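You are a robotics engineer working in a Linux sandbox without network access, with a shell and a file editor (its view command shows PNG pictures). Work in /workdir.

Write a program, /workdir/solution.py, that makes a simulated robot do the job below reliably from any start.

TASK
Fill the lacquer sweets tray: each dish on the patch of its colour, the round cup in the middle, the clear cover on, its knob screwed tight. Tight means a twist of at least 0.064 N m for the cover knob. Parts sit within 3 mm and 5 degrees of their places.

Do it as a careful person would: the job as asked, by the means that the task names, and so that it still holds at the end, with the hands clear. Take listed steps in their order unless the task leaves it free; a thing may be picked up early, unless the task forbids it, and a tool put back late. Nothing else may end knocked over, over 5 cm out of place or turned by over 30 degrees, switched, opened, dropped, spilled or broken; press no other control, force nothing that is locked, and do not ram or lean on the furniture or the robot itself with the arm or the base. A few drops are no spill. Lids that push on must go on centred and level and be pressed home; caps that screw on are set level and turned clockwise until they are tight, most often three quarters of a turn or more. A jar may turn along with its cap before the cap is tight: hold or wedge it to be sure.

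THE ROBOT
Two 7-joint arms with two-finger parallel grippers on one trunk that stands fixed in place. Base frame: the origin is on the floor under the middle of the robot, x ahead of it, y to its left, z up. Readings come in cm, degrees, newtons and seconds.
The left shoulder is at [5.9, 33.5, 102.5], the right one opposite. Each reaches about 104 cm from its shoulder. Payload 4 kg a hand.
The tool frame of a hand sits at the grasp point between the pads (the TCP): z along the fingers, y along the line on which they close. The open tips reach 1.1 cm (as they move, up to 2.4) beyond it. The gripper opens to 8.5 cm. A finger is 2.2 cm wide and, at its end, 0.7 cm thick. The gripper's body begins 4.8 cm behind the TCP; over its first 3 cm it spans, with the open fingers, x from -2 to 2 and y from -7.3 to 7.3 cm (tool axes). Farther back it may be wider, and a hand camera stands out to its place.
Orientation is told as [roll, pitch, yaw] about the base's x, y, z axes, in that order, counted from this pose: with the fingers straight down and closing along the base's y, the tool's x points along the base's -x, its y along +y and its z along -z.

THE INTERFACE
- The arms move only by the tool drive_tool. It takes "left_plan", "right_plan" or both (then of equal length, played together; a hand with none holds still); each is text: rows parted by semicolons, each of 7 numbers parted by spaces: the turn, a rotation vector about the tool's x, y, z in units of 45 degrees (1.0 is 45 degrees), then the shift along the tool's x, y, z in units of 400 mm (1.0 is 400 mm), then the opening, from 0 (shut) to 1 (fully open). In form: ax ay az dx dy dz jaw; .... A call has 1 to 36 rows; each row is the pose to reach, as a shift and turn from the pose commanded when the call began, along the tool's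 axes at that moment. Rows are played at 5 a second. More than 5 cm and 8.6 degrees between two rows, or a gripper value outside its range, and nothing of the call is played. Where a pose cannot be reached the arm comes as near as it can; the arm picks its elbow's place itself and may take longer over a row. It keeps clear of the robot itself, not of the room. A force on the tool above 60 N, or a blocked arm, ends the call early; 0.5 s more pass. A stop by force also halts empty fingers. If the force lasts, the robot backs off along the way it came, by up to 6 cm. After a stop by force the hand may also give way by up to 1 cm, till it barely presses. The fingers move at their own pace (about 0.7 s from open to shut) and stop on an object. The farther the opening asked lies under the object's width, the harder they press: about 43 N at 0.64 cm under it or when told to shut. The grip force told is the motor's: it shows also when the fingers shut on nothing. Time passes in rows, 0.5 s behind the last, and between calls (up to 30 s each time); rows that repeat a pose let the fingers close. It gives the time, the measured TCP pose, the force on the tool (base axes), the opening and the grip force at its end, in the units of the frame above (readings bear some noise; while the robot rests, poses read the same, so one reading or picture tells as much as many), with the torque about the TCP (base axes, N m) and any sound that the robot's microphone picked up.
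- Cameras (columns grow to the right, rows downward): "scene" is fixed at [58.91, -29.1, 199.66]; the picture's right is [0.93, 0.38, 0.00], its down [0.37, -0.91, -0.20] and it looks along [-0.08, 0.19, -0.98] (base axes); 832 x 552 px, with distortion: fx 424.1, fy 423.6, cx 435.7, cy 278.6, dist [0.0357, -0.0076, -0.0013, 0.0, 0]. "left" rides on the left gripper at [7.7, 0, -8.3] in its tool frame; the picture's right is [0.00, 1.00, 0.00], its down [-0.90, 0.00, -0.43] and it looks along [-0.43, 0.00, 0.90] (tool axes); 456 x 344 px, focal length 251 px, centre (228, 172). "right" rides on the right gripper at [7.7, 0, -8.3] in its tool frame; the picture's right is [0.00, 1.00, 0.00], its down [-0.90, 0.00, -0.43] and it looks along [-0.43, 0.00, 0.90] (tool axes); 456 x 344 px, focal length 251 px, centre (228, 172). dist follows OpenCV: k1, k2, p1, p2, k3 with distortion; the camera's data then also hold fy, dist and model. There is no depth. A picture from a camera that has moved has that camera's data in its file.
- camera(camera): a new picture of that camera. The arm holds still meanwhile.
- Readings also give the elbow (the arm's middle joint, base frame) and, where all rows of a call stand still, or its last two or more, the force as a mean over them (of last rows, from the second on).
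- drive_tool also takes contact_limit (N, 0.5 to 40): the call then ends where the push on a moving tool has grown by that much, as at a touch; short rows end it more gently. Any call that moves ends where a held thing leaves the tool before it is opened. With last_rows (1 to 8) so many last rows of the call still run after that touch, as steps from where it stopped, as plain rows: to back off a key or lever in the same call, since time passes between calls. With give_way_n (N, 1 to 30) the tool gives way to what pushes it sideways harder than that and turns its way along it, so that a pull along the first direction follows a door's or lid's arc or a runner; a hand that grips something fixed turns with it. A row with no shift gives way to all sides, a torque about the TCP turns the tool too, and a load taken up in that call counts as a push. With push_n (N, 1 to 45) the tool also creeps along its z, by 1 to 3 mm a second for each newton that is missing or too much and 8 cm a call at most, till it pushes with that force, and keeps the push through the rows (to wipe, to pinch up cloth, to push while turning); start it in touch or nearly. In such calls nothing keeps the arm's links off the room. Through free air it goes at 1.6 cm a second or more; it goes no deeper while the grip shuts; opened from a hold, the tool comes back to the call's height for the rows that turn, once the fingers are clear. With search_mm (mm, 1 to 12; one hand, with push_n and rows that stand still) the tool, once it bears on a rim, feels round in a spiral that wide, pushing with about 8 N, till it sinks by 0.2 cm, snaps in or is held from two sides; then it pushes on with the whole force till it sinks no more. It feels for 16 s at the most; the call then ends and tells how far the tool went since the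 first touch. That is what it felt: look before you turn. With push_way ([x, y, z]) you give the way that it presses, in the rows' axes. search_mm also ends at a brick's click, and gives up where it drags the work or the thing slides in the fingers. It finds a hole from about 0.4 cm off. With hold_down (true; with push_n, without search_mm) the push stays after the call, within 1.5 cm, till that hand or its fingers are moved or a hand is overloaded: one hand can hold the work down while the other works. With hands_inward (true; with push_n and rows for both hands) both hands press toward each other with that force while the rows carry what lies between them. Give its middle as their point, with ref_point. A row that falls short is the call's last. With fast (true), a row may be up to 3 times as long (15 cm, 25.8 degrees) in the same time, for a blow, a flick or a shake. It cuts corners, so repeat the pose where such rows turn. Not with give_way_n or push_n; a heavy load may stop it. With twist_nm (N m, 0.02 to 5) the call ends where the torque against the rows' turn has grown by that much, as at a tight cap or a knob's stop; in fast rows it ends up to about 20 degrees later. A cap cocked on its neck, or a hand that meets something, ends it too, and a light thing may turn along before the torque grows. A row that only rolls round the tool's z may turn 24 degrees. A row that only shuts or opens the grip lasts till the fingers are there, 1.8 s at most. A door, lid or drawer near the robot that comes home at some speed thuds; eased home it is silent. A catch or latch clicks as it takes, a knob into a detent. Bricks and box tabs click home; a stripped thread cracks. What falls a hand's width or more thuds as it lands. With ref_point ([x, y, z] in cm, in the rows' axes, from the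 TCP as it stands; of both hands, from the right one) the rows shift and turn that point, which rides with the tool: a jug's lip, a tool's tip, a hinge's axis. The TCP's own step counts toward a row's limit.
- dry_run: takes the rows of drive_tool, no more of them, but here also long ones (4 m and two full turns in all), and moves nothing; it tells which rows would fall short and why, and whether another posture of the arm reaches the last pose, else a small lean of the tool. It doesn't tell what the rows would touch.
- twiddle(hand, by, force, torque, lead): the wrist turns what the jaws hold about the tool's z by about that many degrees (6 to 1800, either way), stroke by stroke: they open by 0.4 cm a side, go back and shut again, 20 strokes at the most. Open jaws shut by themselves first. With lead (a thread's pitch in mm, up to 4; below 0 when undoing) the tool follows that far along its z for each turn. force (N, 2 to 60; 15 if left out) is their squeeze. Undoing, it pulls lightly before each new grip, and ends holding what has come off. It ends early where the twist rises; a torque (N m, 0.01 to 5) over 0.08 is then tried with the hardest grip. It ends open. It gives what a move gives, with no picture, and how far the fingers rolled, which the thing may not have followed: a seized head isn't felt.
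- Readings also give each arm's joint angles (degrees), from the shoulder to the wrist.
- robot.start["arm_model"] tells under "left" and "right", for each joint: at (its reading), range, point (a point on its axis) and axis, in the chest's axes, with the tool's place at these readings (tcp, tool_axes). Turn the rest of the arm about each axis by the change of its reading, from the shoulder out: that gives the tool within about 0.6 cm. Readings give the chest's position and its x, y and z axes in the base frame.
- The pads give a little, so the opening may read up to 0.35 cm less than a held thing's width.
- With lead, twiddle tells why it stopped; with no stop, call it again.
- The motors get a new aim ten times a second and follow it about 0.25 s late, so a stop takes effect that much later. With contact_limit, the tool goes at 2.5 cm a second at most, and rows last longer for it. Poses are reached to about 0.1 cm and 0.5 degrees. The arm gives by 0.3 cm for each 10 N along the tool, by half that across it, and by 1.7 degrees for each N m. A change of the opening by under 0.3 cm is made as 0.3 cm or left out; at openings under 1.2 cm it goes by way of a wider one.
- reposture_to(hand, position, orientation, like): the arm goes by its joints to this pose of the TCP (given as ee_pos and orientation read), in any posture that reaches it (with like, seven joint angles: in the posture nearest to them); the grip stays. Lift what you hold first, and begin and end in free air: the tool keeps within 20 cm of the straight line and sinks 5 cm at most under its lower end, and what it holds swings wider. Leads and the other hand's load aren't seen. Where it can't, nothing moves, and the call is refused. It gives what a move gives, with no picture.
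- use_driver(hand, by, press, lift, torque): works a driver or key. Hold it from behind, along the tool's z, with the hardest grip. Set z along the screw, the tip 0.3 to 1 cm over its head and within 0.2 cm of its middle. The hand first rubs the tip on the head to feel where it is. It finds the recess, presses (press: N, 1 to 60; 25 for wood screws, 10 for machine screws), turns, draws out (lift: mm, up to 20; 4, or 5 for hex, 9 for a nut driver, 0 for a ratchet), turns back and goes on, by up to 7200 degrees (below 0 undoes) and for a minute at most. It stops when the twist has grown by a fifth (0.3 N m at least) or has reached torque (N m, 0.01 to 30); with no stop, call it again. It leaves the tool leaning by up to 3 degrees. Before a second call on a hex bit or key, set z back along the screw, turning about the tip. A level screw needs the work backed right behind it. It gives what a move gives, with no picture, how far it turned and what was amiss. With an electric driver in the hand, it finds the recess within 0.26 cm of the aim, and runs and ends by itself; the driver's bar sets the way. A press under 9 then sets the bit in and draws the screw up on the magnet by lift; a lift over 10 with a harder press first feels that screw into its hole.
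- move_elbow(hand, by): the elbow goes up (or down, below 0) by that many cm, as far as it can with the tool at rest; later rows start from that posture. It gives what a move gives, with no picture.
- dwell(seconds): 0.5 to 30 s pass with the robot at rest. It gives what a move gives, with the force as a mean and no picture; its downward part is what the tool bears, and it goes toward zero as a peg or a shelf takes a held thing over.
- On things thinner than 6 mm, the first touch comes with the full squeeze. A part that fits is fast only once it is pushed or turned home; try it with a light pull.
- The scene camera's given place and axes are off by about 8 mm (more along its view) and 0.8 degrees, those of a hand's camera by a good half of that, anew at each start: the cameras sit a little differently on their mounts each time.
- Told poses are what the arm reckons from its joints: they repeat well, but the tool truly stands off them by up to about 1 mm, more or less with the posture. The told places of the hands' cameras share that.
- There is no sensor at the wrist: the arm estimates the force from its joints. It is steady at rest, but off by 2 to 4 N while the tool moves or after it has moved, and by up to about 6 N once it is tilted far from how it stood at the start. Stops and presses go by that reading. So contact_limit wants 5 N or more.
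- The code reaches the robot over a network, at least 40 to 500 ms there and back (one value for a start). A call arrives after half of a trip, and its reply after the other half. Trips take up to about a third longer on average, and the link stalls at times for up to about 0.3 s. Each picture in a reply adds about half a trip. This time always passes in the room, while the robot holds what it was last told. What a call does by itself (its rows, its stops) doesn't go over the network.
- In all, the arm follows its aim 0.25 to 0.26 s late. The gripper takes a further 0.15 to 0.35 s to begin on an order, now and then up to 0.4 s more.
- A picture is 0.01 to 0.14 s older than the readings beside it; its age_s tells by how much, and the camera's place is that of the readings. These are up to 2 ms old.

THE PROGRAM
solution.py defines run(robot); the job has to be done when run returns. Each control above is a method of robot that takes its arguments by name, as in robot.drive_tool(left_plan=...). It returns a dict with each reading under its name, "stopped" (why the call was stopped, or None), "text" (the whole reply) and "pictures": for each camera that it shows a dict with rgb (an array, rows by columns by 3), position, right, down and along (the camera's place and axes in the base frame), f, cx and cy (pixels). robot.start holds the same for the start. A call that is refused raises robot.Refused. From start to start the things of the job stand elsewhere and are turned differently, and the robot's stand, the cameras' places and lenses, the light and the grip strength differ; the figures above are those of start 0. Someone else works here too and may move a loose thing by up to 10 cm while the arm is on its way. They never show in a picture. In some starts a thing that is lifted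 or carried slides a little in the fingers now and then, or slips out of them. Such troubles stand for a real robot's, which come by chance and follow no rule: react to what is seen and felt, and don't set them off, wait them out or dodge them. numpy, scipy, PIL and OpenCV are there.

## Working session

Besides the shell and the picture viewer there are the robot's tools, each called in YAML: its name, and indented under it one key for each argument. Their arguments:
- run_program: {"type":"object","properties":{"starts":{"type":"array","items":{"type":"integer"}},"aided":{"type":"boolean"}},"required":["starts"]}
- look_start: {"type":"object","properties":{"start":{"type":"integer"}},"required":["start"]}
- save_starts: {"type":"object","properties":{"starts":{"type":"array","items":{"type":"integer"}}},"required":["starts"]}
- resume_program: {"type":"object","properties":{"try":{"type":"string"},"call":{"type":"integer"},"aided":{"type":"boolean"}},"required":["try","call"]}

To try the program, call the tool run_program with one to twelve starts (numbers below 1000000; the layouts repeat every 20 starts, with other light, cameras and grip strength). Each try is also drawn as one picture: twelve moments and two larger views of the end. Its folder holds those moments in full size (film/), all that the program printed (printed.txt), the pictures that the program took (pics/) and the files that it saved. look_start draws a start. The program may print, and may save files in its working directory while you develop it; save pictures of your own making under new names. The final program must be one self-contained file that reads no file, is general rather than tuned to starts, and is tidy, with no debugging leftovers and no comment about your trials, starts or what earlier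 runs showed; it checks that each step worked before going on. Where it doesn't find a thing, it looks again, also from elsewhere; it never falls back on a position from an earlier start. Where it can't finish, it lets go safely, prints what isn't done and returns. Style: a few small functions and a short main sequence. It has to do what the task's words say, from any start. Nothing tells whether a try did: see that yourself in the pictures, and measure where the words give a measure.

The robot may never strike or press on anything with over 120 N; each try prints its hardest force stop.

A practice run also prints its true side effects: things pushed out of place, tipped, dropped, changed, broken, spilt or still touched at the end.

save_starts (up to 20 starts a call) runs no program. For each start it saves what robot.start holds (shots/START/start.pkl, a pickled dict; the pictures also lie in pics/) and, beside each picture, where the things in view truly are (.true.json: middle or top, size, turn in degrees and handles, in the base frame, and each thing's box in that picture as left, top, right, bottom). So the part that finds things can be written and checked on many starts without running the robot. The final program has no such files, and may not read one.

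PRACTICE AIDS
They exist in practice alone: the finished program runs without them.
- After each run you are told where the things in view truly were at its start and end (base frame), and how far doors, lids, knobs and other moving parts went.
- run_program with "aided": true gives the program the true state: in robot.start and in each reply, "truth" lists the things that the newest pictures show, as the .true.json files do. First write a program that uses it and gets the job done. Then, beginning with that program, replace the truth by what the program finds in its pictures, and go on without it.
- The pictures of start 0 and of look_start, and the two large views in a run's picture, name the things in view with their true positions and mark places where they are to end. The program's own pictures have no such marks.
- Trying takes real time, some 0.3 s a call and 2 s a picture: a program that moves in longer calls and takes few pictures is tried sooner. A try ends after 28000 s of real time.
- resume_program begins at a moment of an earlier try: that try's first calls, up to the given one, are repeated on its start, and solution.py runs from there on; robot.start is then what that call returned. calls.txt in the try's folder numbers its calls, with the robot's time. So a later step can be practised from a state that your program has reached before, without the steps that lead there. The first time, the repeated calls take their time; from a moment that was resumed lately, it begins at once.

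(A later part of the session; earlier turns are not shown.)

```bash
cd /workdir && cat src/f_job.py src/z_debug.py dev.py
```

```text
# ---------------------------------------------------------------- picking and placing

def best_grip(table, hand, thing, goal):
    """The grip, in the thing's frame, that leaves the hand most room and keeps the wrist off its limits."""
    obstacles, points = table.obstacles(thing), hand_points(thing.width + SLACK)

    def cost(grip):
        windings = [hand.winding(pose @ grip) for pose in ([thing.pose] if thing.is_round else [thing.pose, goal])]
        crowding = np.exp(-1.5 * obstacles.query(apply(thing.pose @ grip, points))[0]).sum()
        return crowding + .3 * sum(abs(wound - 180) > 170 for wound in windings) + abs(windings[0] - hand.wound) / 5000

    turns = range(0, 360, 15) if thing.is_round else (90, 270)
    return min((upright(0, 0, thing.grip + tip_length(thing.width), turn) for turn in turns), key=cost)


def reach_for(table, hand, thing, goal=None):
    """Bring the open fingers round a thing, after a last look from just above it."""
    hand.opening, over = thing.width + SLACK, upright(0, 0, thing.height - thing.grip + 1.5)
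    for _ in range(5):
        if not reaches(hand, thing.pose):
            break
        grip, expected = best_grip(table, hand, thing, goal), thing.pose
        travel(table, hand, expected @ over @ grip)
        if not table.spot(table.look(hand), thing):
            find(table, thing)
        elif norm(apply(expected, thing.body) - apply(thing.pose, thing.body), axis=1).max() < .8:
            hand.move(thing.pose @ over @ grip)
            hand.move(thing.pose @ grip, step=.3, contact_limit=7)
            if (inv(thing.pose @ grip) @ hand.pose)[2, 3] < .3:
                return
            hand.rise(over[2, 3])
    raise Trouble(f'the fingers did not get round the {thing.name}')


def pick(table, hand, thing, goal=None):
    reach_for(table, hand, thing, goal)
    hand.grip(thing)
    thing.rest = None
    hand.rise(1.5)


def look_in_hand(table, hand):
    """Take a view and measure in it how the load sits in the fingers."""
    view, thing = table.look(hand), hand.load
    for reach in (.5, 1.2):
        pose, score = fit(view, thing, thing.pose, view.cover_heights([]), LOOSE, reach)
        if score > SURE:
            thing.pose, hand.hold = pose, inv(hand.pose) @ pose
            break
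    return view


def carry_over(table, hand, goal, height, wound=None):
    """Carry the load to a height over its goal. A round load may arrive turned any way."""
    if not reaches(hand, goal):
        raise Trouble(f'the place for the {hand.load.name} is out of reach')
    pose = raised(goal, height) @ inv(hand.hold)
    if hand.load.is_round:
        pose = hand.station(*pose[:3, 3], wound or np.clip(hand.wound, 20, 340))
    travel(table, hand, pose)


def lower(hand, goal, height=-.5):
    """Line the load up over its goal and lower it to a height, or till it bears; gives the height that it came to."""
    if hand.load.is_round:
        goal = goal @ upright(0, 0, 0, yaw_of(inv(goal) @ hand.load.pose))
    hand.move(raised(goal, hand.load.pose[2, 3] - goal[2, 3]) @ inv(hand.hold))
    hand.move(raised(goal, height) @ inv(hand.hold), .3 if height > 0 else .12, contact_limit=6)
    return hand.load.pose[2, 3] - goal[2, 3]


def set_on(table, hand, base, seat, heights, wound=None):
    """Lower the load to its seat on a base, with a look at both from each of these heights; gives by how much it missed."""
    carry_over(table, hand, base.pose @ seat, heights[0], wound)
    for looked_before, height in enumerate((*heights[1:], -.5)):
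        expected = base.pose
        if not table.spot(look_in_hand(table, hand), base, SURE - .1) and not looked_before:
            find(table, base)
            return np.inf
        if apart(expected, base.pose) > (.4 if looked_before else 1):
            return np.inf
        above = lower(hand, base.pose @ seat, height)
    return abs(above)


def let_go(hand):
    hand.release()
    hand.rise(5)


def set_aside(table, hand, *others):
    """Stand the load on the nearest free spot of the table that these hands reach too."""
    cells, thing = table.cells[:, :, 1], hand.load
    room = np.minimum(table.obstacles(thing).query(cells)[0], ndimage.distance_transform_edt(table.top())) - thing.radius
    merit = np.minimum(room, 4) - .03 * norm(cells - hand.pose[:3, 3], axis=2)
    for each in (hand, *others):
        merit -= np.maximum(norm(cells[..., :2] - each.shoulder[:2, 3], axis=2) - 67, 0) * 9
    spot = upright(*cells.reshape(-1, 3)[merit.argmax(), :2], TABLE, yaw_of(thing.pose))
    carry_over(table, hand, spot, 4)
    look_in_hand(table, hand)
    lower(hand, spot)
    let_go(hand)


def fetch(table, thing, goal):
    """Pick a thing up with a hand that reaches its goal, by way of a free spot if need be; gives that hand."""
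    hand = nearest_hand(table, thing.pose, goal)
    if not (reaches(hand, thing.pose) and reaches(hand, goal)):
        first, hand = nearest_hand(table, thing.pose), nearest_hand(table, goal)
        pick(table, first, thing, thing.pose)
        set_aside(table, first, hand)
    pick(table, hand, thing, goal)
    return hand


def bring(table, thing):
    """Take a thing to its seat in the tray. A finger needs the cup's place to set a dish down."""
    if apart(thing.pose, table.tray.pose @ thing.seat) < .5 and review(table, thing):
        return
    if thing in table.dishes and table.cup.rest is not None:
        set_aside(table, fetch(table, table.cup, table.cup.pose))
    hand = fetch(table, thing, table.tray.pose @ thing.seat)
    if not any(set_on(table, hand, table.tray, thing.seat, (4, 1.6)) < .25 for _ in range(5)):
        raise Trouble(f'the {thing.name} does not go down on its seat')
    let_go(hand)
    if not review(table, thing):
        raise Trouble(f'the {thing.name} is off its seat')


# ---------------------------------------------------------------- the knob

def turn_knob(hand, angle, pace, push):
    """Turn the knob clockwise under a push that holds the cover still; gives the angle at which it resisted, or None."""
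    turned = hand.roll(angle, pace, wait=3, push_n=push, twist_nm=.2)
    return turned if hand.stopped and 'torque' in hand.stopped else None


def lifts_cover(table, hand):
    """Raise the knob a little, see whether the cover comes with it, and lower it again."""
    cover, down = table.cover, hand.pose
    hand.rise(1.7)
    view = table.look(hand)
    pose, score = fit(view, cover, raised(cover.pose, .6), table.hiding(view, cover), LOOSE, .9)
    if score < SURE or pose[2, 3] < cover.pose[2, 3] + .6:
        return False
    hand.move(raised(down, -.3), .15, contact_limit=6)
    return True


def start_knob(table, knob):
    """Set the knob on the cover's stud and turn it till its thread has taken."""
    hand = fetch(table, knob, table.cover.pose)
    for _ in range(5):
        if set_on(table, hand, table.cover, upright(0, 0, STUD - .18), (3,), 180 + 155 * hand.sign) < .6:
            turn_knob(hand, 300, 10, 8)
            if lifts_cover(table, hand):
                let_go(hand)
                table.things.remove(knob)
                return add_knob(table.cover, knob)
    raise Trouble('the knob does not take the thread')


def regrip(hand, cover):
    """Wind the wrist back, by whole flutes of the knob, and take it anew."""
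    axis = (*hand.pose[:2, 3], cover.pose[2, 3] + cover.grip + tip_length(cover.width))
    if hand.load:
        hand.release()
    hand.roll(-30 * round(((180 - hand.wound) * hand.sign + 150) / 30))
    hand.move(upright(*axis, yaw_of(hand.pose)))
    hand.grip(cover)


def screw(table, cover, strokes=3):
    """Turn the knob for so many strokes, or till it has twice resisted at the same place; gives whether it has."""
    hand, stops = nearest_hand(table, cover.pose), 0
    reach_for(table, hand, cover)
    for stroke in range(strokes):
        regrip(hand, cover)
        turned = turn_knob(hand, *((60, 2) if stops else (300, 12)), push=14 if stroke < 6 else 24)
        stops = 0 if turned is None else stops + 1 if turned < 20 else 1
        if stops == 2:
            break
    let_go(hand)
    return stops == 2


def tighten(table, cover):
    if not review(table, cover):
        bring(table, cover)
    if not screw(table, cover, 12):
        raise Trouble('the knob does not come tight')
    if not review(table, cover):
        raise Trouble('the cover has come off its seat')


# ---------------------------------------------------------------- the job

def make_safe(table):
    """Put down whatever is held and lift the hands clear."""
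    for hand in table.hands:
        if hand.load:
            set_aside(table, hand)
        elif hand.pose[2, 3] < TABLE + 12:
            hand.rise(5)


def attempt(table, step, thing):
    """Do a step, and after any trouble look for the thing and begin the step anew."""
    for again in range(5):
        try:
            if again:
                make_safe(table)
                find(table, thing)
            return step(table, thing)
        except Trouble as trouble:
            print('Trouble:', trouble)
    raise Trouble(f'gave up on the {thing.name}')


def fill(table):
    """Bring the dishes and then the cup, till all are seen on their seats together."""
    parts = sorted(table.dishes, key=lambda dish: dish.pose[1, 3]) + [table.cup]
    for _ in range(3):
        for part in parts:
            if part.rest is None:
                attempt(table, bring, part)
        if review(table, *parts):
            return
    raise Trouble('the tray does not stay filled')


def withdraw(table):
    for _ in range(3):
        with contextlib.suppress(Trouble):
            make_safe(table)
            return [park(table, hand) for hand in table.hands]


def run(robot):
    table = Table(robot)
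    try:
        survey(table)
        fill(table)
        attempt(table, start_knob, table.knob)
        attempt(table, screw, table.cover)
        fill(table)
        attempt(table, bring, table.cover)
        attempt(table, tighten, table.cover)
        print('Done: the tray is filled and covered, and the knob is tight.')
    except Trouble as trouble:
        missing = [thing.name for thing in (*table.dishes, table.cup, table.cover) if thing.rest is None]
        print(f'Not done, {trouble}. Not in place: {", ".join(missing) or "nothing"}. The knob is not known to be tight.')
    withdraw(table)


# ======== development only ========
import pickle, time, builtins
_F = []
def _say(*a):
    if not _F: _F.append(open('debug.txt', 'w'))
    builtins.print(*a, file=_F[0], flush=True)
np.set_printoptions(suppress=True, linewidth=200, precision=2)
def print(*a):
    builtins.print(*a); _say('!!', *a)
_LOG = {'looks': [], 'n': 0}
def _p(p): return 'None' if p is None else f'({p[0,3]:.2f},{p[1,3]:.2f},{p[2,3]:.2f} y{yaw_of(p):.1f} t{tilt_of(p):.1f})'
_play = Hand.play
def _dplay(self, rows, **g):
    try: _play(self, rows, **g)
    finally:
        _LOG['n'] += 1
        r = _LOG['last']
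        extra = [l for l in r['text'].split('\n') if not any(l.startswith(k) for k in ('left joints', 'right joints', 't:', 'left_', 'right_', 'chest', 'left mean', 'right mean', 'stopped'))]
        _say(f"  {_LOG['n']} t{r['t']} {self.side[0]} n{len(rows)} {_p(self.pose)} w{self.wound:.0f} j7 {r[self.side+'_joint angles'][6]} jaw {self.width} {self.squeeze} F{r[self.side+'_ft_force']} Tz {r[self.side+'_wrist_torque'][2]} {g or ''} {(self.stopped or '')[:150]} {extra or ''}")
Hand.play = _dplay
_look = Table.look
def _dlook(self, hand):
    v = _look(self, hand); _LOG['n'] += 1
    _LOG['looks'].append(dict(n=_LOG['n'], side=hand.side, pic=_LOG['last']['pictures'][hand.side], width=hand.width, camera=hand.camera, hand=hand.pose, load=hand.load and hand.load.name, hold=hand.hold,
                              poses={t.name: t.pose for t in self.things}, rests={t.name: t.rest for t in self.things}, truth=_LOG['last'].get('truth')))
    _say(f"  {_LOG['n']} LOOK {hand.side}")
    return v
Table.look = _dlook
_search = Table.search
def _dsearch(self, view, thing):
    r = _search(self, view, thing); _say(f'     search {thing.name} {_p(r[0])} {r[1]:.2f}'); return r
Table.search = _dsearch
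_refit = Table.refit
def _drefit(self, view, thing, *a):
    import sys
    r = _refit(self, view, thing, *a)
    if sys._getframe(1).f_code.co_name == 'seated': _say(f'     seated? {thing.name} {_p(inv(self.tray.pose @ thing.seat) @ r[0])} {r[1]:.2f}')
    return r
Table.refit = _drefit
def _trace(name):
    f = globals()[name]
    def g(*a, **k):
        _say('>', name, *[getattr(x, 'name', getattr(x, 'side', '')) for x in a if not isinstance(x, np.ndarray)])
        r = f(*a, **k)
        if name == 'calibrate': _say('   mount', a[1].camera[:3, 3], turn_of(a[1].camera), 'tray', _p(a[0].tray.pose), bool(r))
        elif name == 'review': _say('   < review', r, *[x.name[:3] + _p(inv(a[0].tray.pose @ x.seat) @ x.pose) for x in a[1:]])
        elif isinstance(r, (bool, float, np.bool_, np.floating)): _say('   <', name, r)
        return r
    globals()[name] = g
for _n in ('calibrate', 'find', 'pick', 'set_on', 'bring', 'review', 'start_knob', 'screw', 'lifts_cover', 'tighten', 'set_aside', 'lower', 'let_go', 'turn_knob', 'make_safe'):
    if _n in globals(): _trace(_n)
if 'look_in_hand' in globals():
    _lih = look_in_hand
    def look_in_hand(table, hand, *a):
        b = hand.hold
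        try: return _lih(table, hand, *a)
        finally: _say('     hold', _p(b), '->', _p(hand.hold), turn_of(inv(b) @ hand.hold))
_fit = fit
def fit(view, thing, *a, **k):
    r = _fit(view, thing, *a, **k)
    import sys
    if sys._getframe(1).f_code.co_name not in ('refit', '<listcomp>'): _say(f'     fit {thing.name} {_p(r[0])} {r[1]:.2f}')
    return r
class _Robot:
    def __init__(s, r): s.r, s.start, s.Refused = r, r.start, r.Refused
    def __getattr__(s, k):
        def f(**a):
            _LOG['last'] = getattr(s.r, k)(**a); return _LOG['last']
        return f
_init = Table.__init__
def _dinit(self, robot): _init(self, robot); _LOG['table'] = self
Table.__init__ = _dinit
_run = run
def run(robot):
    t0 = time.process_time()
    try: _run(_Robot(robot))
    finally:
        t = _LOG['table']
        pickle.dump(dict(looks=_LOG['looks'], start=robot.start, solid=t.solid, poses={x.name: x.pose for x in t.things}, cameras=[h.camera for h in t.hands]), open('log.pkl', 'wb'))
        _say('cpu', time.process_time() - t0, 'calls', _LOG['n'], 'looks', len(_LOG['looks']))
        for x in t.things: _say(x.name, _p(x.pose))
import pickle,glob,sys,json
exec(open('/workdir/clean.py').read())
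np.set_printoptions(suppress=True,linewidth=200,precision=2)
def load(run): return pickle.load(open(sorted(glob.glob(f'/workdir/runs/{run}*'))[0]+'/log.pkl','rb'))
class FakeRobot:
    def __init__(s,start): s.start=start
def P(p): return 'None' if p is None else f'({p[0,3]:.2f},{p[1,3]:.2f},{p[2,3]:.2f} y{yaw_of(p):.1f} t{tilt_of(p):.1f})'
def state(L,n):
    k=[x for x in L['looks'] if x['n']==n][0]
    t=Table(FakeRobot(L['start']))
    for x in t.things: x.pose,x.rest=k['poses'].get(x.name),k['rests'].get(x.name)
    if 'knob' not in k['poses']: add_knob(t.cover,t.knob); t.things.remove(t.knob)
    t.tray.edges=tray_edges(t.dishes)
    h=t.hands[k['side']=='right']; h.pose,h.width=k['hand'],k['width']
    if 'cameras' in L: h.camera=L['cameras'][k['side']=='right']
    else:
        e=np.eye(4); e[:3]=np.transpose([k['pic'][q] for q in ('right','down','along','position')]); h.camera=inv(h.pose)@frame(e[:3,3],turn_of(e))@L['mounts'][k['side']=='right']
    return t,View(k['pic'],h),k
def overlay(v,k,items,z=3,crop=None):
    im=cv2.resize(k['pic']['rgb'][...,::-1].copy(),None,fx=z,fy=z,interpolation=cv2.INTER_CUBIC)
    for thing,pose,H in items:
        e=moved(thing.edges,pose); f,s=shows(e,v,H); e2=only(e,s)
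        if not s.any(): continue
        sp,nm,ok=match(e2,v,2.); pr=v.project(e2.at); d=np.abs(((pr-sp)*nm).sum(1))
        pix=v.focal/norm(pose[:3,3]-v.eye[:3,3])
        for p,o,dd in zip(pr,ok,d): cv2.circle(im,tuple((((p+.5)*z-.5)*4).round().astype(int)),5,(0,255,0) if o and dd<max(.9,.07*pix) else (0,200,255) if o else (0,0,255),-1,cv2.LINE_AA,2)
    if crop: im=im[crop[1]*z:crop[3]*z,crop[0]*z:crop[2]*z]
    return im
```

```bash
cd /workdir && ls runs | tail -5 && ls runs/014_start24 runs/014_start21 && sed -n 255,330p runs/014_start24/debug.txt | cut -c1-220; cat sheet.py; cat t12.py t13.py; nproc
```

```text
011_start4
012_start1
013_start1
014_start21
014_start24
runs/014_start21:
calls.txt
debug.txt
film
film.png
log.pkl
pics
printed.txt
solution.py

runs/014_start24:
calls.txt
debug.txt
film
film.png
log.pkl
pics
printed.txt
solution.py
  114 t294.1 r n1 (56.02,-4.96,85.63 y-0.9 t0.5) w31 j7 147.8 jaw 6.72 0.0 F[-0.6, 1.1, -0.2] Tz 0.11   
  115 t295.7 r n3 (55.97,-5.00,90.66 y-0.9 t0.4) w31 j7 147.7 jaw 6.72 0.1 F[0.6, 0.9, -1.6] Tz 0.03   
> pick  left green dish
  116 t297.5 r n4 (55.97,-5.07,97.67 y-0.9 t0.1) w30 j7 147.5 jaw 6.72 0.1 F[0.3, 1.0, -1.5] Tz 0.07   
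  117 t302.4 r n20 (40.07,-44.09,108.01 y-42.3 t0.3) w25 j7 157.7 jaw 6.72 0.0 F[0.7, 1.9, -0.4] Tz -0.04   
  118 t304.0 r n3 (40.06,-44.06,107.98 y-32.1 t0.2) w15 j7 167.2 jaw 6.72 0.1 F[0.5, 1.2, -1.4] Tz -0.06   
  119 t309.1 l n20 (40.12,43.84,108.24 y167.1 t0.2) w150 j7 38.9 jaw 6.6 0.0 F[-1.0, 0.4, 2.3] Tz 0.04   
  120 t314.2 l n20 (47.83,20.54,98.70 y-151.9 t0.4) w225 j7 -26.2 jaw 6.6 0.0 F[-1.1, 0.4, 0.6] Tz -0.17   
  121 t317.6 l n12 (56.15,-4.94,88.33 y179.9 t0.3) w217 j7 -22.4 jaw 6.64 0.1 F[-1.0, 0.6, 3.0] Tz -0.06   
  122 LOOK left
     search green dish (56.13,-5.07,82.00 y-90.3 t0.0) 1.00
  123 t319.4 l n1 (56.23,-5.00,88.45 y180.0 t0.2) w218 j7 -22.5 jaw 6.6 0.1 F[-1.5, 1.0, 1.9] Tz -0.08   
  124 t322.3 l n10 (56.15,-5.02,85.51 y180.0 t0.2) w218 j7 -21.9 jaw 6.6 0.0 F[1.3, -0.2, 1.5] Tz 0.04 {'contact_limit': 7}  
  125 t323.8 l n1 (56.20,-5.04,85.58 y180.0 t0.2) w218 j7 -21.9 jaw 5.68 24.3 F[1.4, -0.2, 1.9] Tz 0.02   
  126 t325.1 l n1 (56.30,-4.98,87.05 y180.0 t0.1) w217 j7 -22.2 jaw 5.68 23.9 F[-1.2, 0.0, -0.3] Tz -0.13   
> set_on  left tray 
  127 t326.5 l n2 (56.35,-4.93,90.54 y179.9 t0.1) w217 j7 -23.2 jaw 5.68 24.0 F[-0.6, 1.0, 1.2] Tz 0.03   
  128 t331.5 l n20 (57.74,17.43,90.52 y126.9 t0.1) w144 j7 47.7 jaw 5.68 23.9 F[0.1, 1.0, 1.0] Tz 0.04   
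  129 t335.2 l n14 (57.73,17.48,90.56 y31.4 t0.2) w49 j7 130.3 jaw 5.68 23.8 F[-0.2, -0.1, 1.5] Tz -0.04   
  130 LOOK left
     fit green dish (57.81,17.54,86.91 y120.5 t0.7) 0.82
     hold (0.06,0.05,-3.58 y89.7 t0.2) -> (0.11,0.02,-3.65 y89.1 t0.7) [-0.65  0.57 -0.69]
     search tray (60.71,12.61,82.00 y1.3 t0.0) 0.94
> lower left 
  131 t337.1 l n1 (57.74,17.44,90.56 y32.3 t0.7) w50 j7 129.5 jaw 5.68 23.9 F[-1.5, -0.5, 2.2] Tz 0.02   
  132 t339.8 l n9 (57.74,17.38,88.04 y32.3 t0.8) w50 j7 129.2 jaw 5.68 23.7 F[-0.8, 0.8, 3.7] Tz 0.28 {'contact_limit': 6}  
   < lower 1.5912134015623565
  133 LOOK left
     fit green dish (57.75,17.46,84.40 y121.7 t0.8) 0.98
     hold (0.11,0.02,-3.65 y89.1 t0.7) -> (0.09,0.04,-3.64 y89.4 t0.3) [ 0.35 -0.58  0.33]
     search tray (60.71,12.57,82.00 y1.3 t0.0) 0.88
> lower left 
  134 t341.6 l n1 (57.69,17.38,87.95 y31.9 t0.1) w49 j7 129.4 jaw 5.68 23.8 F[-0.3, -0.6, 4.3] Tz 0.22   
  135 t346.4 l n18 (57.72,17.35,86.41 y31.9 t0.1) w49 j7 129.8 jaw 5.68 24.0 F[-1.1, -0.2, 3.6] Tz 0.13 {'contact_limit': 6} stopped in row 18 (left hand): the force on the tool changed by as much as was asked; the comma
   < lower -0.025235528621593062
   < set_on 0.025235528621593062
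> let_go left
  136 t347.9 l n1 (57.71,17.35,86.42 y31.9 t0.1) w49 j7 129.8 jaw 6.6 0.1 F[-1.2, 0.1, 3.1] Tz 0.1   
  137 t349.6 l n3 (57.68,17.40,91.37 y31.9 t0.2) w49 j7 129.7 jaw 6.6 0.0 F[-0.1, -0.3, 0.5] Tz -0.01   
> review  green dish
  138 t352.0 l n7 (60.63,12.67,99.01 y28.3 t0.3) w49 j7 129.6 jaw 6.6 0.0 F[0.2, 0.8, 1.5] Tz 0.01   
  139 LOOK left
     search tray (60.69,12.57,82.00 y1.3 t0.0) 0.93
     seated? green dish (-0.10,0.03,0.00 y-0.1 t0.0) 0.78
   < review True gre(-0.10,0.03,0.00 y-0.1 t0.0)
> bring  red dish
> pick  left red dish
  140 t357.3 l n18 (68.00,28.46,88.40 y-1.6 t0.2) w3 j7 172.3 jaw 6.6 0.0 F[-0.2, -1.1, 1.8] Tz 0.09   
  141 LOOK left
     search red dish (67.99,28.49,82.00 y88.1 t0.0) 1.00
  142 t359.1 l n1 (68.00,28.46,88.42 y-2.1 t0.2) w3 j7 172.7 jaw 6.6 0.0 F[0.7, -0.3, 0.3] Tz 0.05   
  143 t362.1 l n10 (68.02,28.52,85.54 y-2.1 t0.2) w3 j7 170.4 jaw 6.6 0.1 F[-0.3, -0.2, 4.6] Tz 0.21 {'contact_limit': 7}  
  144 t363.6 l n1 (68.02,28.51,85.61 y-2.1 t0.3) w3 j7 170.4 jaw 5.68 24.4 F[0.0, 0.0, 4.7] Tz 0.19   
  145 t364.7 l n1 (67.99,28.51,87.01 y-2.1 t0.2) w3 j7 170.6 jaw 5.68 24.5 F[-0.5, 1.0, 0.1] Tz 0.1   
> set_on  left tray 
  146 t366.4 l n2 (68.00,28.53,90.61 y-2.1 t0.2) w3 j7 171.0 jaw 4.72 0.0 F[-0.3, 1.3, 1.1] Tz 0.19  stopped in row 2 (left hand): the held thing left the tool; the commanded pose is now the measured one 
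!! Trouble: the red dish slipped out of the fingers
> make_safe 
  147 t368.0 l n3 (67.96,28.58,95.58 y-2.1 t0.2) w2 j7 171.6 jaw 4.72 0.1 F[0.1, -0.7, 2.2] Tz 0.21   
> find  red dish
  148 t369.9 l n5 (67.96,28.51,99.01 y0.5 t0.2) w5 j7 169.7 jaw 4.72 0.0 F[0.1, 0.1, 2.2] Tz 0.07   
  149 LOOK left
     search red dish (67.88,26.94,82.00 y77.5 t0.0) 1.00
> bring  red dish
> pick  left red dish
  150 t375.6 l n20 (59.88,27.69,93.77 y110.4 t0.1) w117 j7 68.1 jaw 6.72 0.1 F[-1.5, 0.5, 2.0] Tz 0.11   
  151 t380.6 l n20 (59.87,27.72,93.74 y-101.4 t0.2) w265 j7 -62.3 jaw 6.72 0.1 F[-1.5, -0.5, 1.9] Tz 0.36   
  152 t384.7 l n16 (67.90,27.00,88.45 y-12.5 t0.1) w354 j7 -146.9 jaw 6.72 0.1 F[-0.6, 1.9, 2.2] Tz -0.08   
  153 LOOK left
     search red dish (67.86,27.00,82.00 y77.7 t0.0) 0.97
  154 t386.5 l n1 (67.89,26.95,88.46 y-12.6 t0.1) w353 j7 -146.8 jaw 6.72 0.0 F[-0.6, 0.8, 1.6] Tz -0.08   
  155 t389.4 l n10 (67.89,27.03,85.52 y-12.6 t0.0) w353 j7 -145.7 jaw 6.72 0.0 F[-0.4, -1.1, 4.3] Tz 0.02 {'contact_limit': 7}  
  156 t390.9 l n1 (67.90,27.03,85.57 y-12.6 t0.1) w353 j7 -145.6 jaw 5.68 24.3 F[-0.6, -0.6, 5.2] Tz 0.01   
  157 t392.1 l n1 (67.90,26.99,87.00 y-12.6 t0.0) w353 j7 -145.8 jaw 5.68 24.7 F[0.7, 0.9, 1.4] Tz 0.04   
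> set_on  left tray 
  158 t393.5 l n2 (67.88,27.01,90.59 y-12.5 t0.1) w354 j7 -147.4 jaw 5.68 24.2 F[-1.5, 0.8, 1.4] Tz 0.14   
import sys,glob,cv2,numpy as np
run=sorted(glob.glob(f'runs/{sys.argv[1]}*'))[0]
fs=[f for f in sorted(glob.glob(run+'/pics/*.png'),key=lambda f:int(f.split('/')[-1].split('_')[0])) if 'scene' not in f]
num=lambda f:int(f.split('/')[-1].split('_')[0])
a,b=(int(v) for v in sys.argv[2].split('-')); fs=[f for f in fs if a<=num(f)<=b]
k=float(sys.argv[3]) if len(sys.argv)>3 else 1; n=int(sys.argv[4]) if len(sys.argv)>4 else 4
ims=[]
for f in fs:
    im=cv2.resize(cv2.imread(f),None,fx=k,fy=k,interpolation=cv2.INTER_CUBIC if k>1 else cv2.INTER_AREA); cv2.putText(im,f.split('/')[-1][:-4],(5,18),0,.6,(0,255,255),2); ims.append(im)
while len(ims)%n: ims.append(0*ims[0])
cv2.imwrite('v/s.png',np.vstack([np.hstack(ims[i:i+n]) for i in range(0,len(ims),n)]))
from dev import *
for run in sys.argv[1:]:
    L=load(run); last=None
    for k in L['looks']:
        if not k['load']: continue
        t,v,k=state(L,k['n']); d=[x for x in t.things if x.name==k['load']][0]; H=v.cover_heights([])
        h=k['hold']; start=k['hand']@upright(*h[:3,3],yaw_of(h))
        if tilt_of(h)>4: start=last
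        p1,s1=fit(v,d,start,H,(9,9,1.5,0,0,90),.6); last=p1
        p2,s2=fit(v,d,p1,H,LOOSE,.2)
        if d is not t.cover: d.edges=only(d.edges,d.edges.at[:,2]>1)
        p3,s3=fit(v,d,start,H,(9,9,1.5,0,0,90),.6)
        p4,s4=fit(v,d,start,H,LOOSE,.6)
        I=inv(k['hand']); print(run[:3],k['n'],d.name[:4],*[f'{P(I@p)} {s:.2f}' for p,s in ((p1,s1),(p2,s2),(p3,s3),(p4,s4))])
from dev import *
def truth(layout):
    out={}
    for f in glob.glob(f'shots/{layout}/**/*.true.json',recursive=True):
        d=json.load(open(f)); d=d['things'] if isinstance(d,dict) else d
        for x in d: out[x['name']]=x
    return out
if __name__=='__main__':
  for run,lay in (('012',1),('014_start21',1),('014_start24',4)):
    L=load(run); T=truth(lay); ks=[k for k in L['looks'] if k['n']<40 and k['poses']['cover'] is None][-14:]
    for foot in (1,0):
        out=[]
        for i,c in enumerate(PATCHES):
            tr=T[c+' sweets dish']; good,bad=[],[]
            for k in ks:
                t,v,_=state(L,k['n']); d=t.dishes[i]; H=t.hiding(v,d)
                if not foot: d.edges=only(d.edges,d.edges.at[:,2]>1)
                for g in guesses(v,d,TABLE):
                    p,s=fit(v,d,g,H,reach=.8)
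                    ok=norm(p[:2,3]-tr['centre'][:2])<.9 and abs(wrap(yaw_of(p)-tr['yaw']-90))<8
                    (good if ok else bad).append(s)
            out.append(f"{c} {np.round(sorted(good)[::-1][:1],2)} / {np.round(sorted(bad)[::-1][:2],2)}")
        print(run,foot,' '.join(out))
2
```

look_start:
  start: 24

```text
t: 0.0
left_ee_pos: [39.29, 23.94, 110.65]
left_orientation: [0.0, 0.0, -0.1]
left_ft_force: [0.0, 0.0, 0.0]
left_wrist_torque: [0.0, 0.0, 0.0]
left_width: 8.52
left_grasp_force: 0.1
left_joint angles: [1.1, 4.9, -15.4, 90.5, 1.3, 84.8, 163.5]
left_elbow: [9.4, 33.51, 144.4]
right_ee_pos: [45.71, -59.06, 103.42]
right_orientation: [0.1, 0.0, -0.2]
right_ft_force: [0.0, 0.0, 0.0]
right_wrist_torque: [0.0, 0.0, 0.0]
right_width: 8.52
right_grasp_force: 0.2
right_joint angles: [-14.3, 24.9, 30.0, 79.4, -12.5, 79.1, -135.7]
right_elbow: [23.3, -38.11, 140.49]
chest position: [-0.0, 0.01, 102.48]
chest axes: [[1.0, -0.0002, 0.0], [0.0002, 1.0, 0.0], [0.0, 0.0, 1.0]]
pictures: runs/015_start24/pics/000_scene.png, runs/015_start24/pics/000_right.png, runs/015_start24/pics/000_left.png
```

View /workdir/runs/015_start24/pics/000_scene.png

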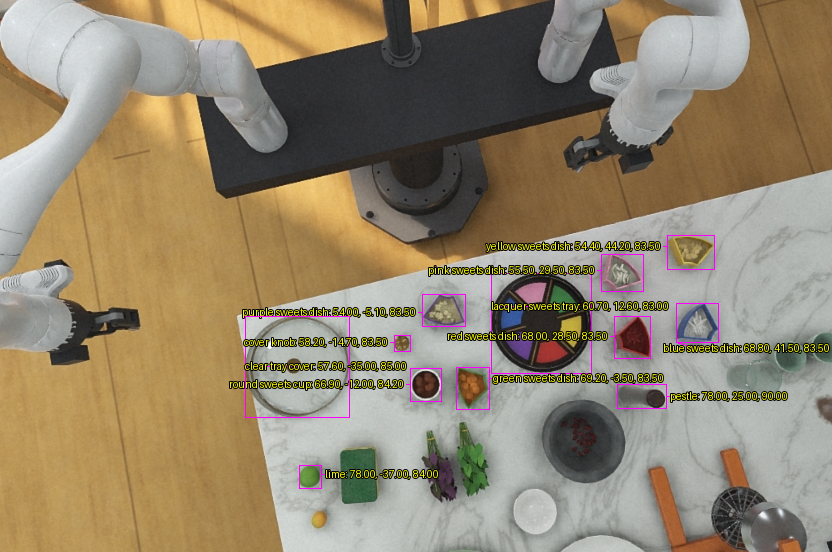

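```bash
cd /workdir && grep -n "start_knob" runs/014_start24/debug.txt | head; awk '/> start_knob/{f=1} f' runs/014_start24/debug.txt | head -70 | cut -c1-230; rm -f v/s.png; python sheet.py 014_start24 270-330 1 4
```

```text
559:> start_knob  knob
589:> start_knob  knob
717:> start_knob  knob
823:> start_knob  knob
901:> start_knob  knob
> start_knob  knob
> pick  right knob
  269 t623.0 l n20 (40.01,43.93,108.18 y83.5 t0.3) w67 j7 118.1 jaw 6.84 0.1 F[-0.7, 2.2, 1.8] Tz 0.18   
  270 t625.5 l n8 (40.03,43.94,108.05 y32.0 t0.1) w15 j7 169.0 jaw 6.84 0.1 F[-0.6, -0.9, 1.8] Tz 0.05   
  271 t630.7 r n20 (47.80,-31.13,100.36 y-95.8 t0.1) w99 j7 82.9 jaw 3.96 0.1 F[0.6, 0.7, -0.9] Tz 0.07   
  272 t633.4 r n9 (58.08,-14.64,90.94 y-75.2 t0.4) w95 j7 84.3 jaw 3.96 0.0 F[-1.1, 1.0, -0.8] Tz -0.01   
  273 t635.2 r n2 (58.10,-14.73,88.70 y-75.2 t0.3) w95 j7 84.3 jaw 3.96 0.1 F[-0.8, 0.2, 1.7] Tz 0.17 {'contact_limit': 10}  
  274 LOOK right
     search knob (58.07,-14.56,82.00 y0.0 t0.0) 0.90
  275 t637.1 r n1 (58.13,-14.64,88.75 y-74.8 t0.1) w95 j7 84.9 jaw 3.96 0.0 F[-0.7, -0.6, 0.8] Tz 0.08   
  276 t640.4 r n12 (58.04,-14.61,85.37 y-74.8 t0.2) w95 j7 84.6 jaw 3.96 0.0 F[1.0, 1.5, 1.1] Tz 0.03 {'contact_limit': 7}  
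  277 t642.2 r n1 (58.08,-14.59,85.47 y-74.9 t0.1) w95 j7 84.3 jaw 3.0 21.6 F[-0.1, 1.4, 1.9] Tz 0.0   
  278 t643.5 r n1 (58.07,-14.60,86.97 y-74.9 t0.1) w95 j7 84.3 jaw 3.0 21.3 F[0.8, 0.9, -1.5] Tz -0.09   
> set_on  right cover  
  279 t644.9 r n2 (58.03,-14.61,89.50 y-74.8 t0.1) w95 j7 84.3 jaw 3.0 21.1 F[0.8, 0.5, -3.2] Tz -0.01   
  280 t646.6 r n20 (57.90,-23.20,91.47 y-84.1 t0.3) w95 j7 86.0 jaw 2.04 0.0 F[-0.3, 1.2, -0.1] Tz 0.03  stopped in row 5 (right hand): the held thing left the tool; the commanded pose is now the measured one 
!! Trouble: the knob slipped out of the fingers
> make_safe 
  281 t648.1 r n3 (57.88,-23.22,96.50 y-84.0 t0.3) w95 j7 85.8 jaw 2.04 0.1 F[0.5, 0.7, -1.1] Tz -0.05   
> find  knob
  282 t650.0 r n5 (57.87,-23.18,98.99 y-84.0 t0.2) w95 j7 85.7 jaw 2.04 0.3 F[-1.2, 0.7, -1.9] Tz 0.01   
  283 LOOK right
     search knob (52.31,-22.09,82.00 y0.0 t0.0) 0.42
  284 t652.9 r n6 (57.88,-23.18,103.99 y-84.0 t0.2) w95 j7 85.6 jaw 2.04 0.0 F[0.5, 1.1, -1.6] Tz -0.01   
  285 LOOK right
     search knob (52.33,-22.00,82.00 y0.0 t0.0) 0.40
  286 t658.5 r n20 (57.99,-23.11,100.03 y155.9 t0.1) w215 j7 -23.4 jaw 2.04 0.1 F[-0.7, 0.4, -0.9] Tz 0.04   
  287 t659.5 r n1 (57.95,-23.13,100.00 y156.0 t0.2) w215 j7 -23.2 jaw 2.04 0.0 F[-0.7, 0.4, -0.9] Tz 0.03   
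  288 LOOK right
     search knob (52.71,-22.28,82.00 y0.0 t0.0) 0.50
> start_knob  knob
> pick  right knob
  289 t663.8 r n13 (52.69,-22.25,88.88 y119.9 t0.1) w254 j7 -52.1 jaw 3.96 0.1 F[0.0, -1.2, -0.8] Tz 0.02   
  290 LOOK right
     search knob (52.26,-22.31,82.00 y0.0 t0.0) 0.37
> find  knob
  291 t667.0 r n8 (52.67,-22.31,99.00 y120.0 t0.1) w253 j7 -55.8 jaw 3.96 0.2 F[0.5, 1.0, -2.2] Tz 0.01   
  292 LOOK right
     search knob (52.25,-22.29,82.00 y0.0 t0.0) 0.48
  293 t669.9 r n6 (52.74,-22.29,104.00 y120.0 t0.2) w253 j7 -57.9 jaw 3.96 0.0 F[-0.1, 1.1, -1.7] Tz -0.07   
  294 LOOK right
     search knob (52.21,-22.23,82.00 y0.0 t0.0) 0.57
  295 t673.7 r n11 (52.23,-22.26,88.83 y135.0 t0.2) w239 j7 -39.0 jaw 3.96 0.1 F[-0.1, 1.3, 0.8] Tz 0.01   
  296 LOOK right
     search knob (52.28,-22.27,82.00 y0.0 t0.0) 0.36
> find  knob
  297 t676.9 r n8 (52.19,-22.22,99.00 y134.9 t0.2) w239 j7 -43.7 jaw 3.96 0.0 F[0.4, 0.5, -1.4] Tz -0.01   
  298 LOOK right
     search knob (52.30,-22.29,82.00 y0.0 t0.0) 0.35
  299 t679.7 r n6 (52.21,-22.21,103.98 y135.0 t0.1) w239 j7 -45.2 jaw 3.96 0.1 F[0.8, 0.9, -1.4] Tz -0.06   
  300 LOOK right
     search knob (52.26,-22.23,82.00 y0.0 t0.0) 0.46
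  301 t685.4 r n20 (52.20,-22.26,100.01 y-99.0 t0.2) w113 j7 70.4 jaw 3.96 0.1 F[-0.2, 0.7, -1.7] Tz 0.03   
  302 t689.5 r n15 (52.21,-22.21,100.01 y5.0 t0.1) w9 j7 165.9 jaw 3.96 0.1 F[0.3, 0.2, -0.3] Tz 0.0   
  303 LOOK right
     search knob (52.06,-22.35,82.00 y0.0 t0.0) 0.48
  304 t695.1 r n20 (52.22,-22.21,100.01 y-114.9 t0.0) w129 j7 56.2 jaw 3.96 0.1 F[0.2, 1.2, -0.8] Tz 0.02   
  305 LOOK right
     search knob (52.36,-21.98,82.00 y0.0 t0.0) 0.40
  306 t700.8 r n20 (40.00,-44.01,108.03 y-88.5 t0.3) w71 j7 112.1 jaw 3.96 0.0 F[0.5, 0.4, -0.4] Tz 0.11   
  307 t703.6 r n9 (40.01,-44.02,108.04 y-32.2 t0.2) w15 j7 167.5 jaw 3.96 0.1 F[-0.6, 0.3, -0.9] Tz -0.07   
  308 t707.1 l n13 (45.00,21.92,106.02 y3.7 t0.1) w20 j7 162.0 jaw 6.84 0.0 F[-0.7, 1.3, 2.7] Tz 0.35   
  309 LOOK left
     search knob (39.37,-1.62,82.00 y0.0 t0.0) 0.17
  310 t712.1 l n17 (52.05,24.93,106.02 y89.3 t0.1) w100 j7 89.6 jaw 6.84 0.0 F[-1.6, -2.3, 1.0] Tz 0.36   
  311 LOOK left
     search knob (30.40,14.98,82.00 y0.0 t0.0) 0.29
  312 t716.9 l n16 (58.03,24.96,106.03 y170.8 t0.1) w180 j7 17.2 jaw 6.84 0.1 F[-1.6, -0.1, 2.0] Tz 0.21   
  313 LOOK left
     search knob (35.26,-4.75,82.00 y0.0 t0.0) 0.25
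```

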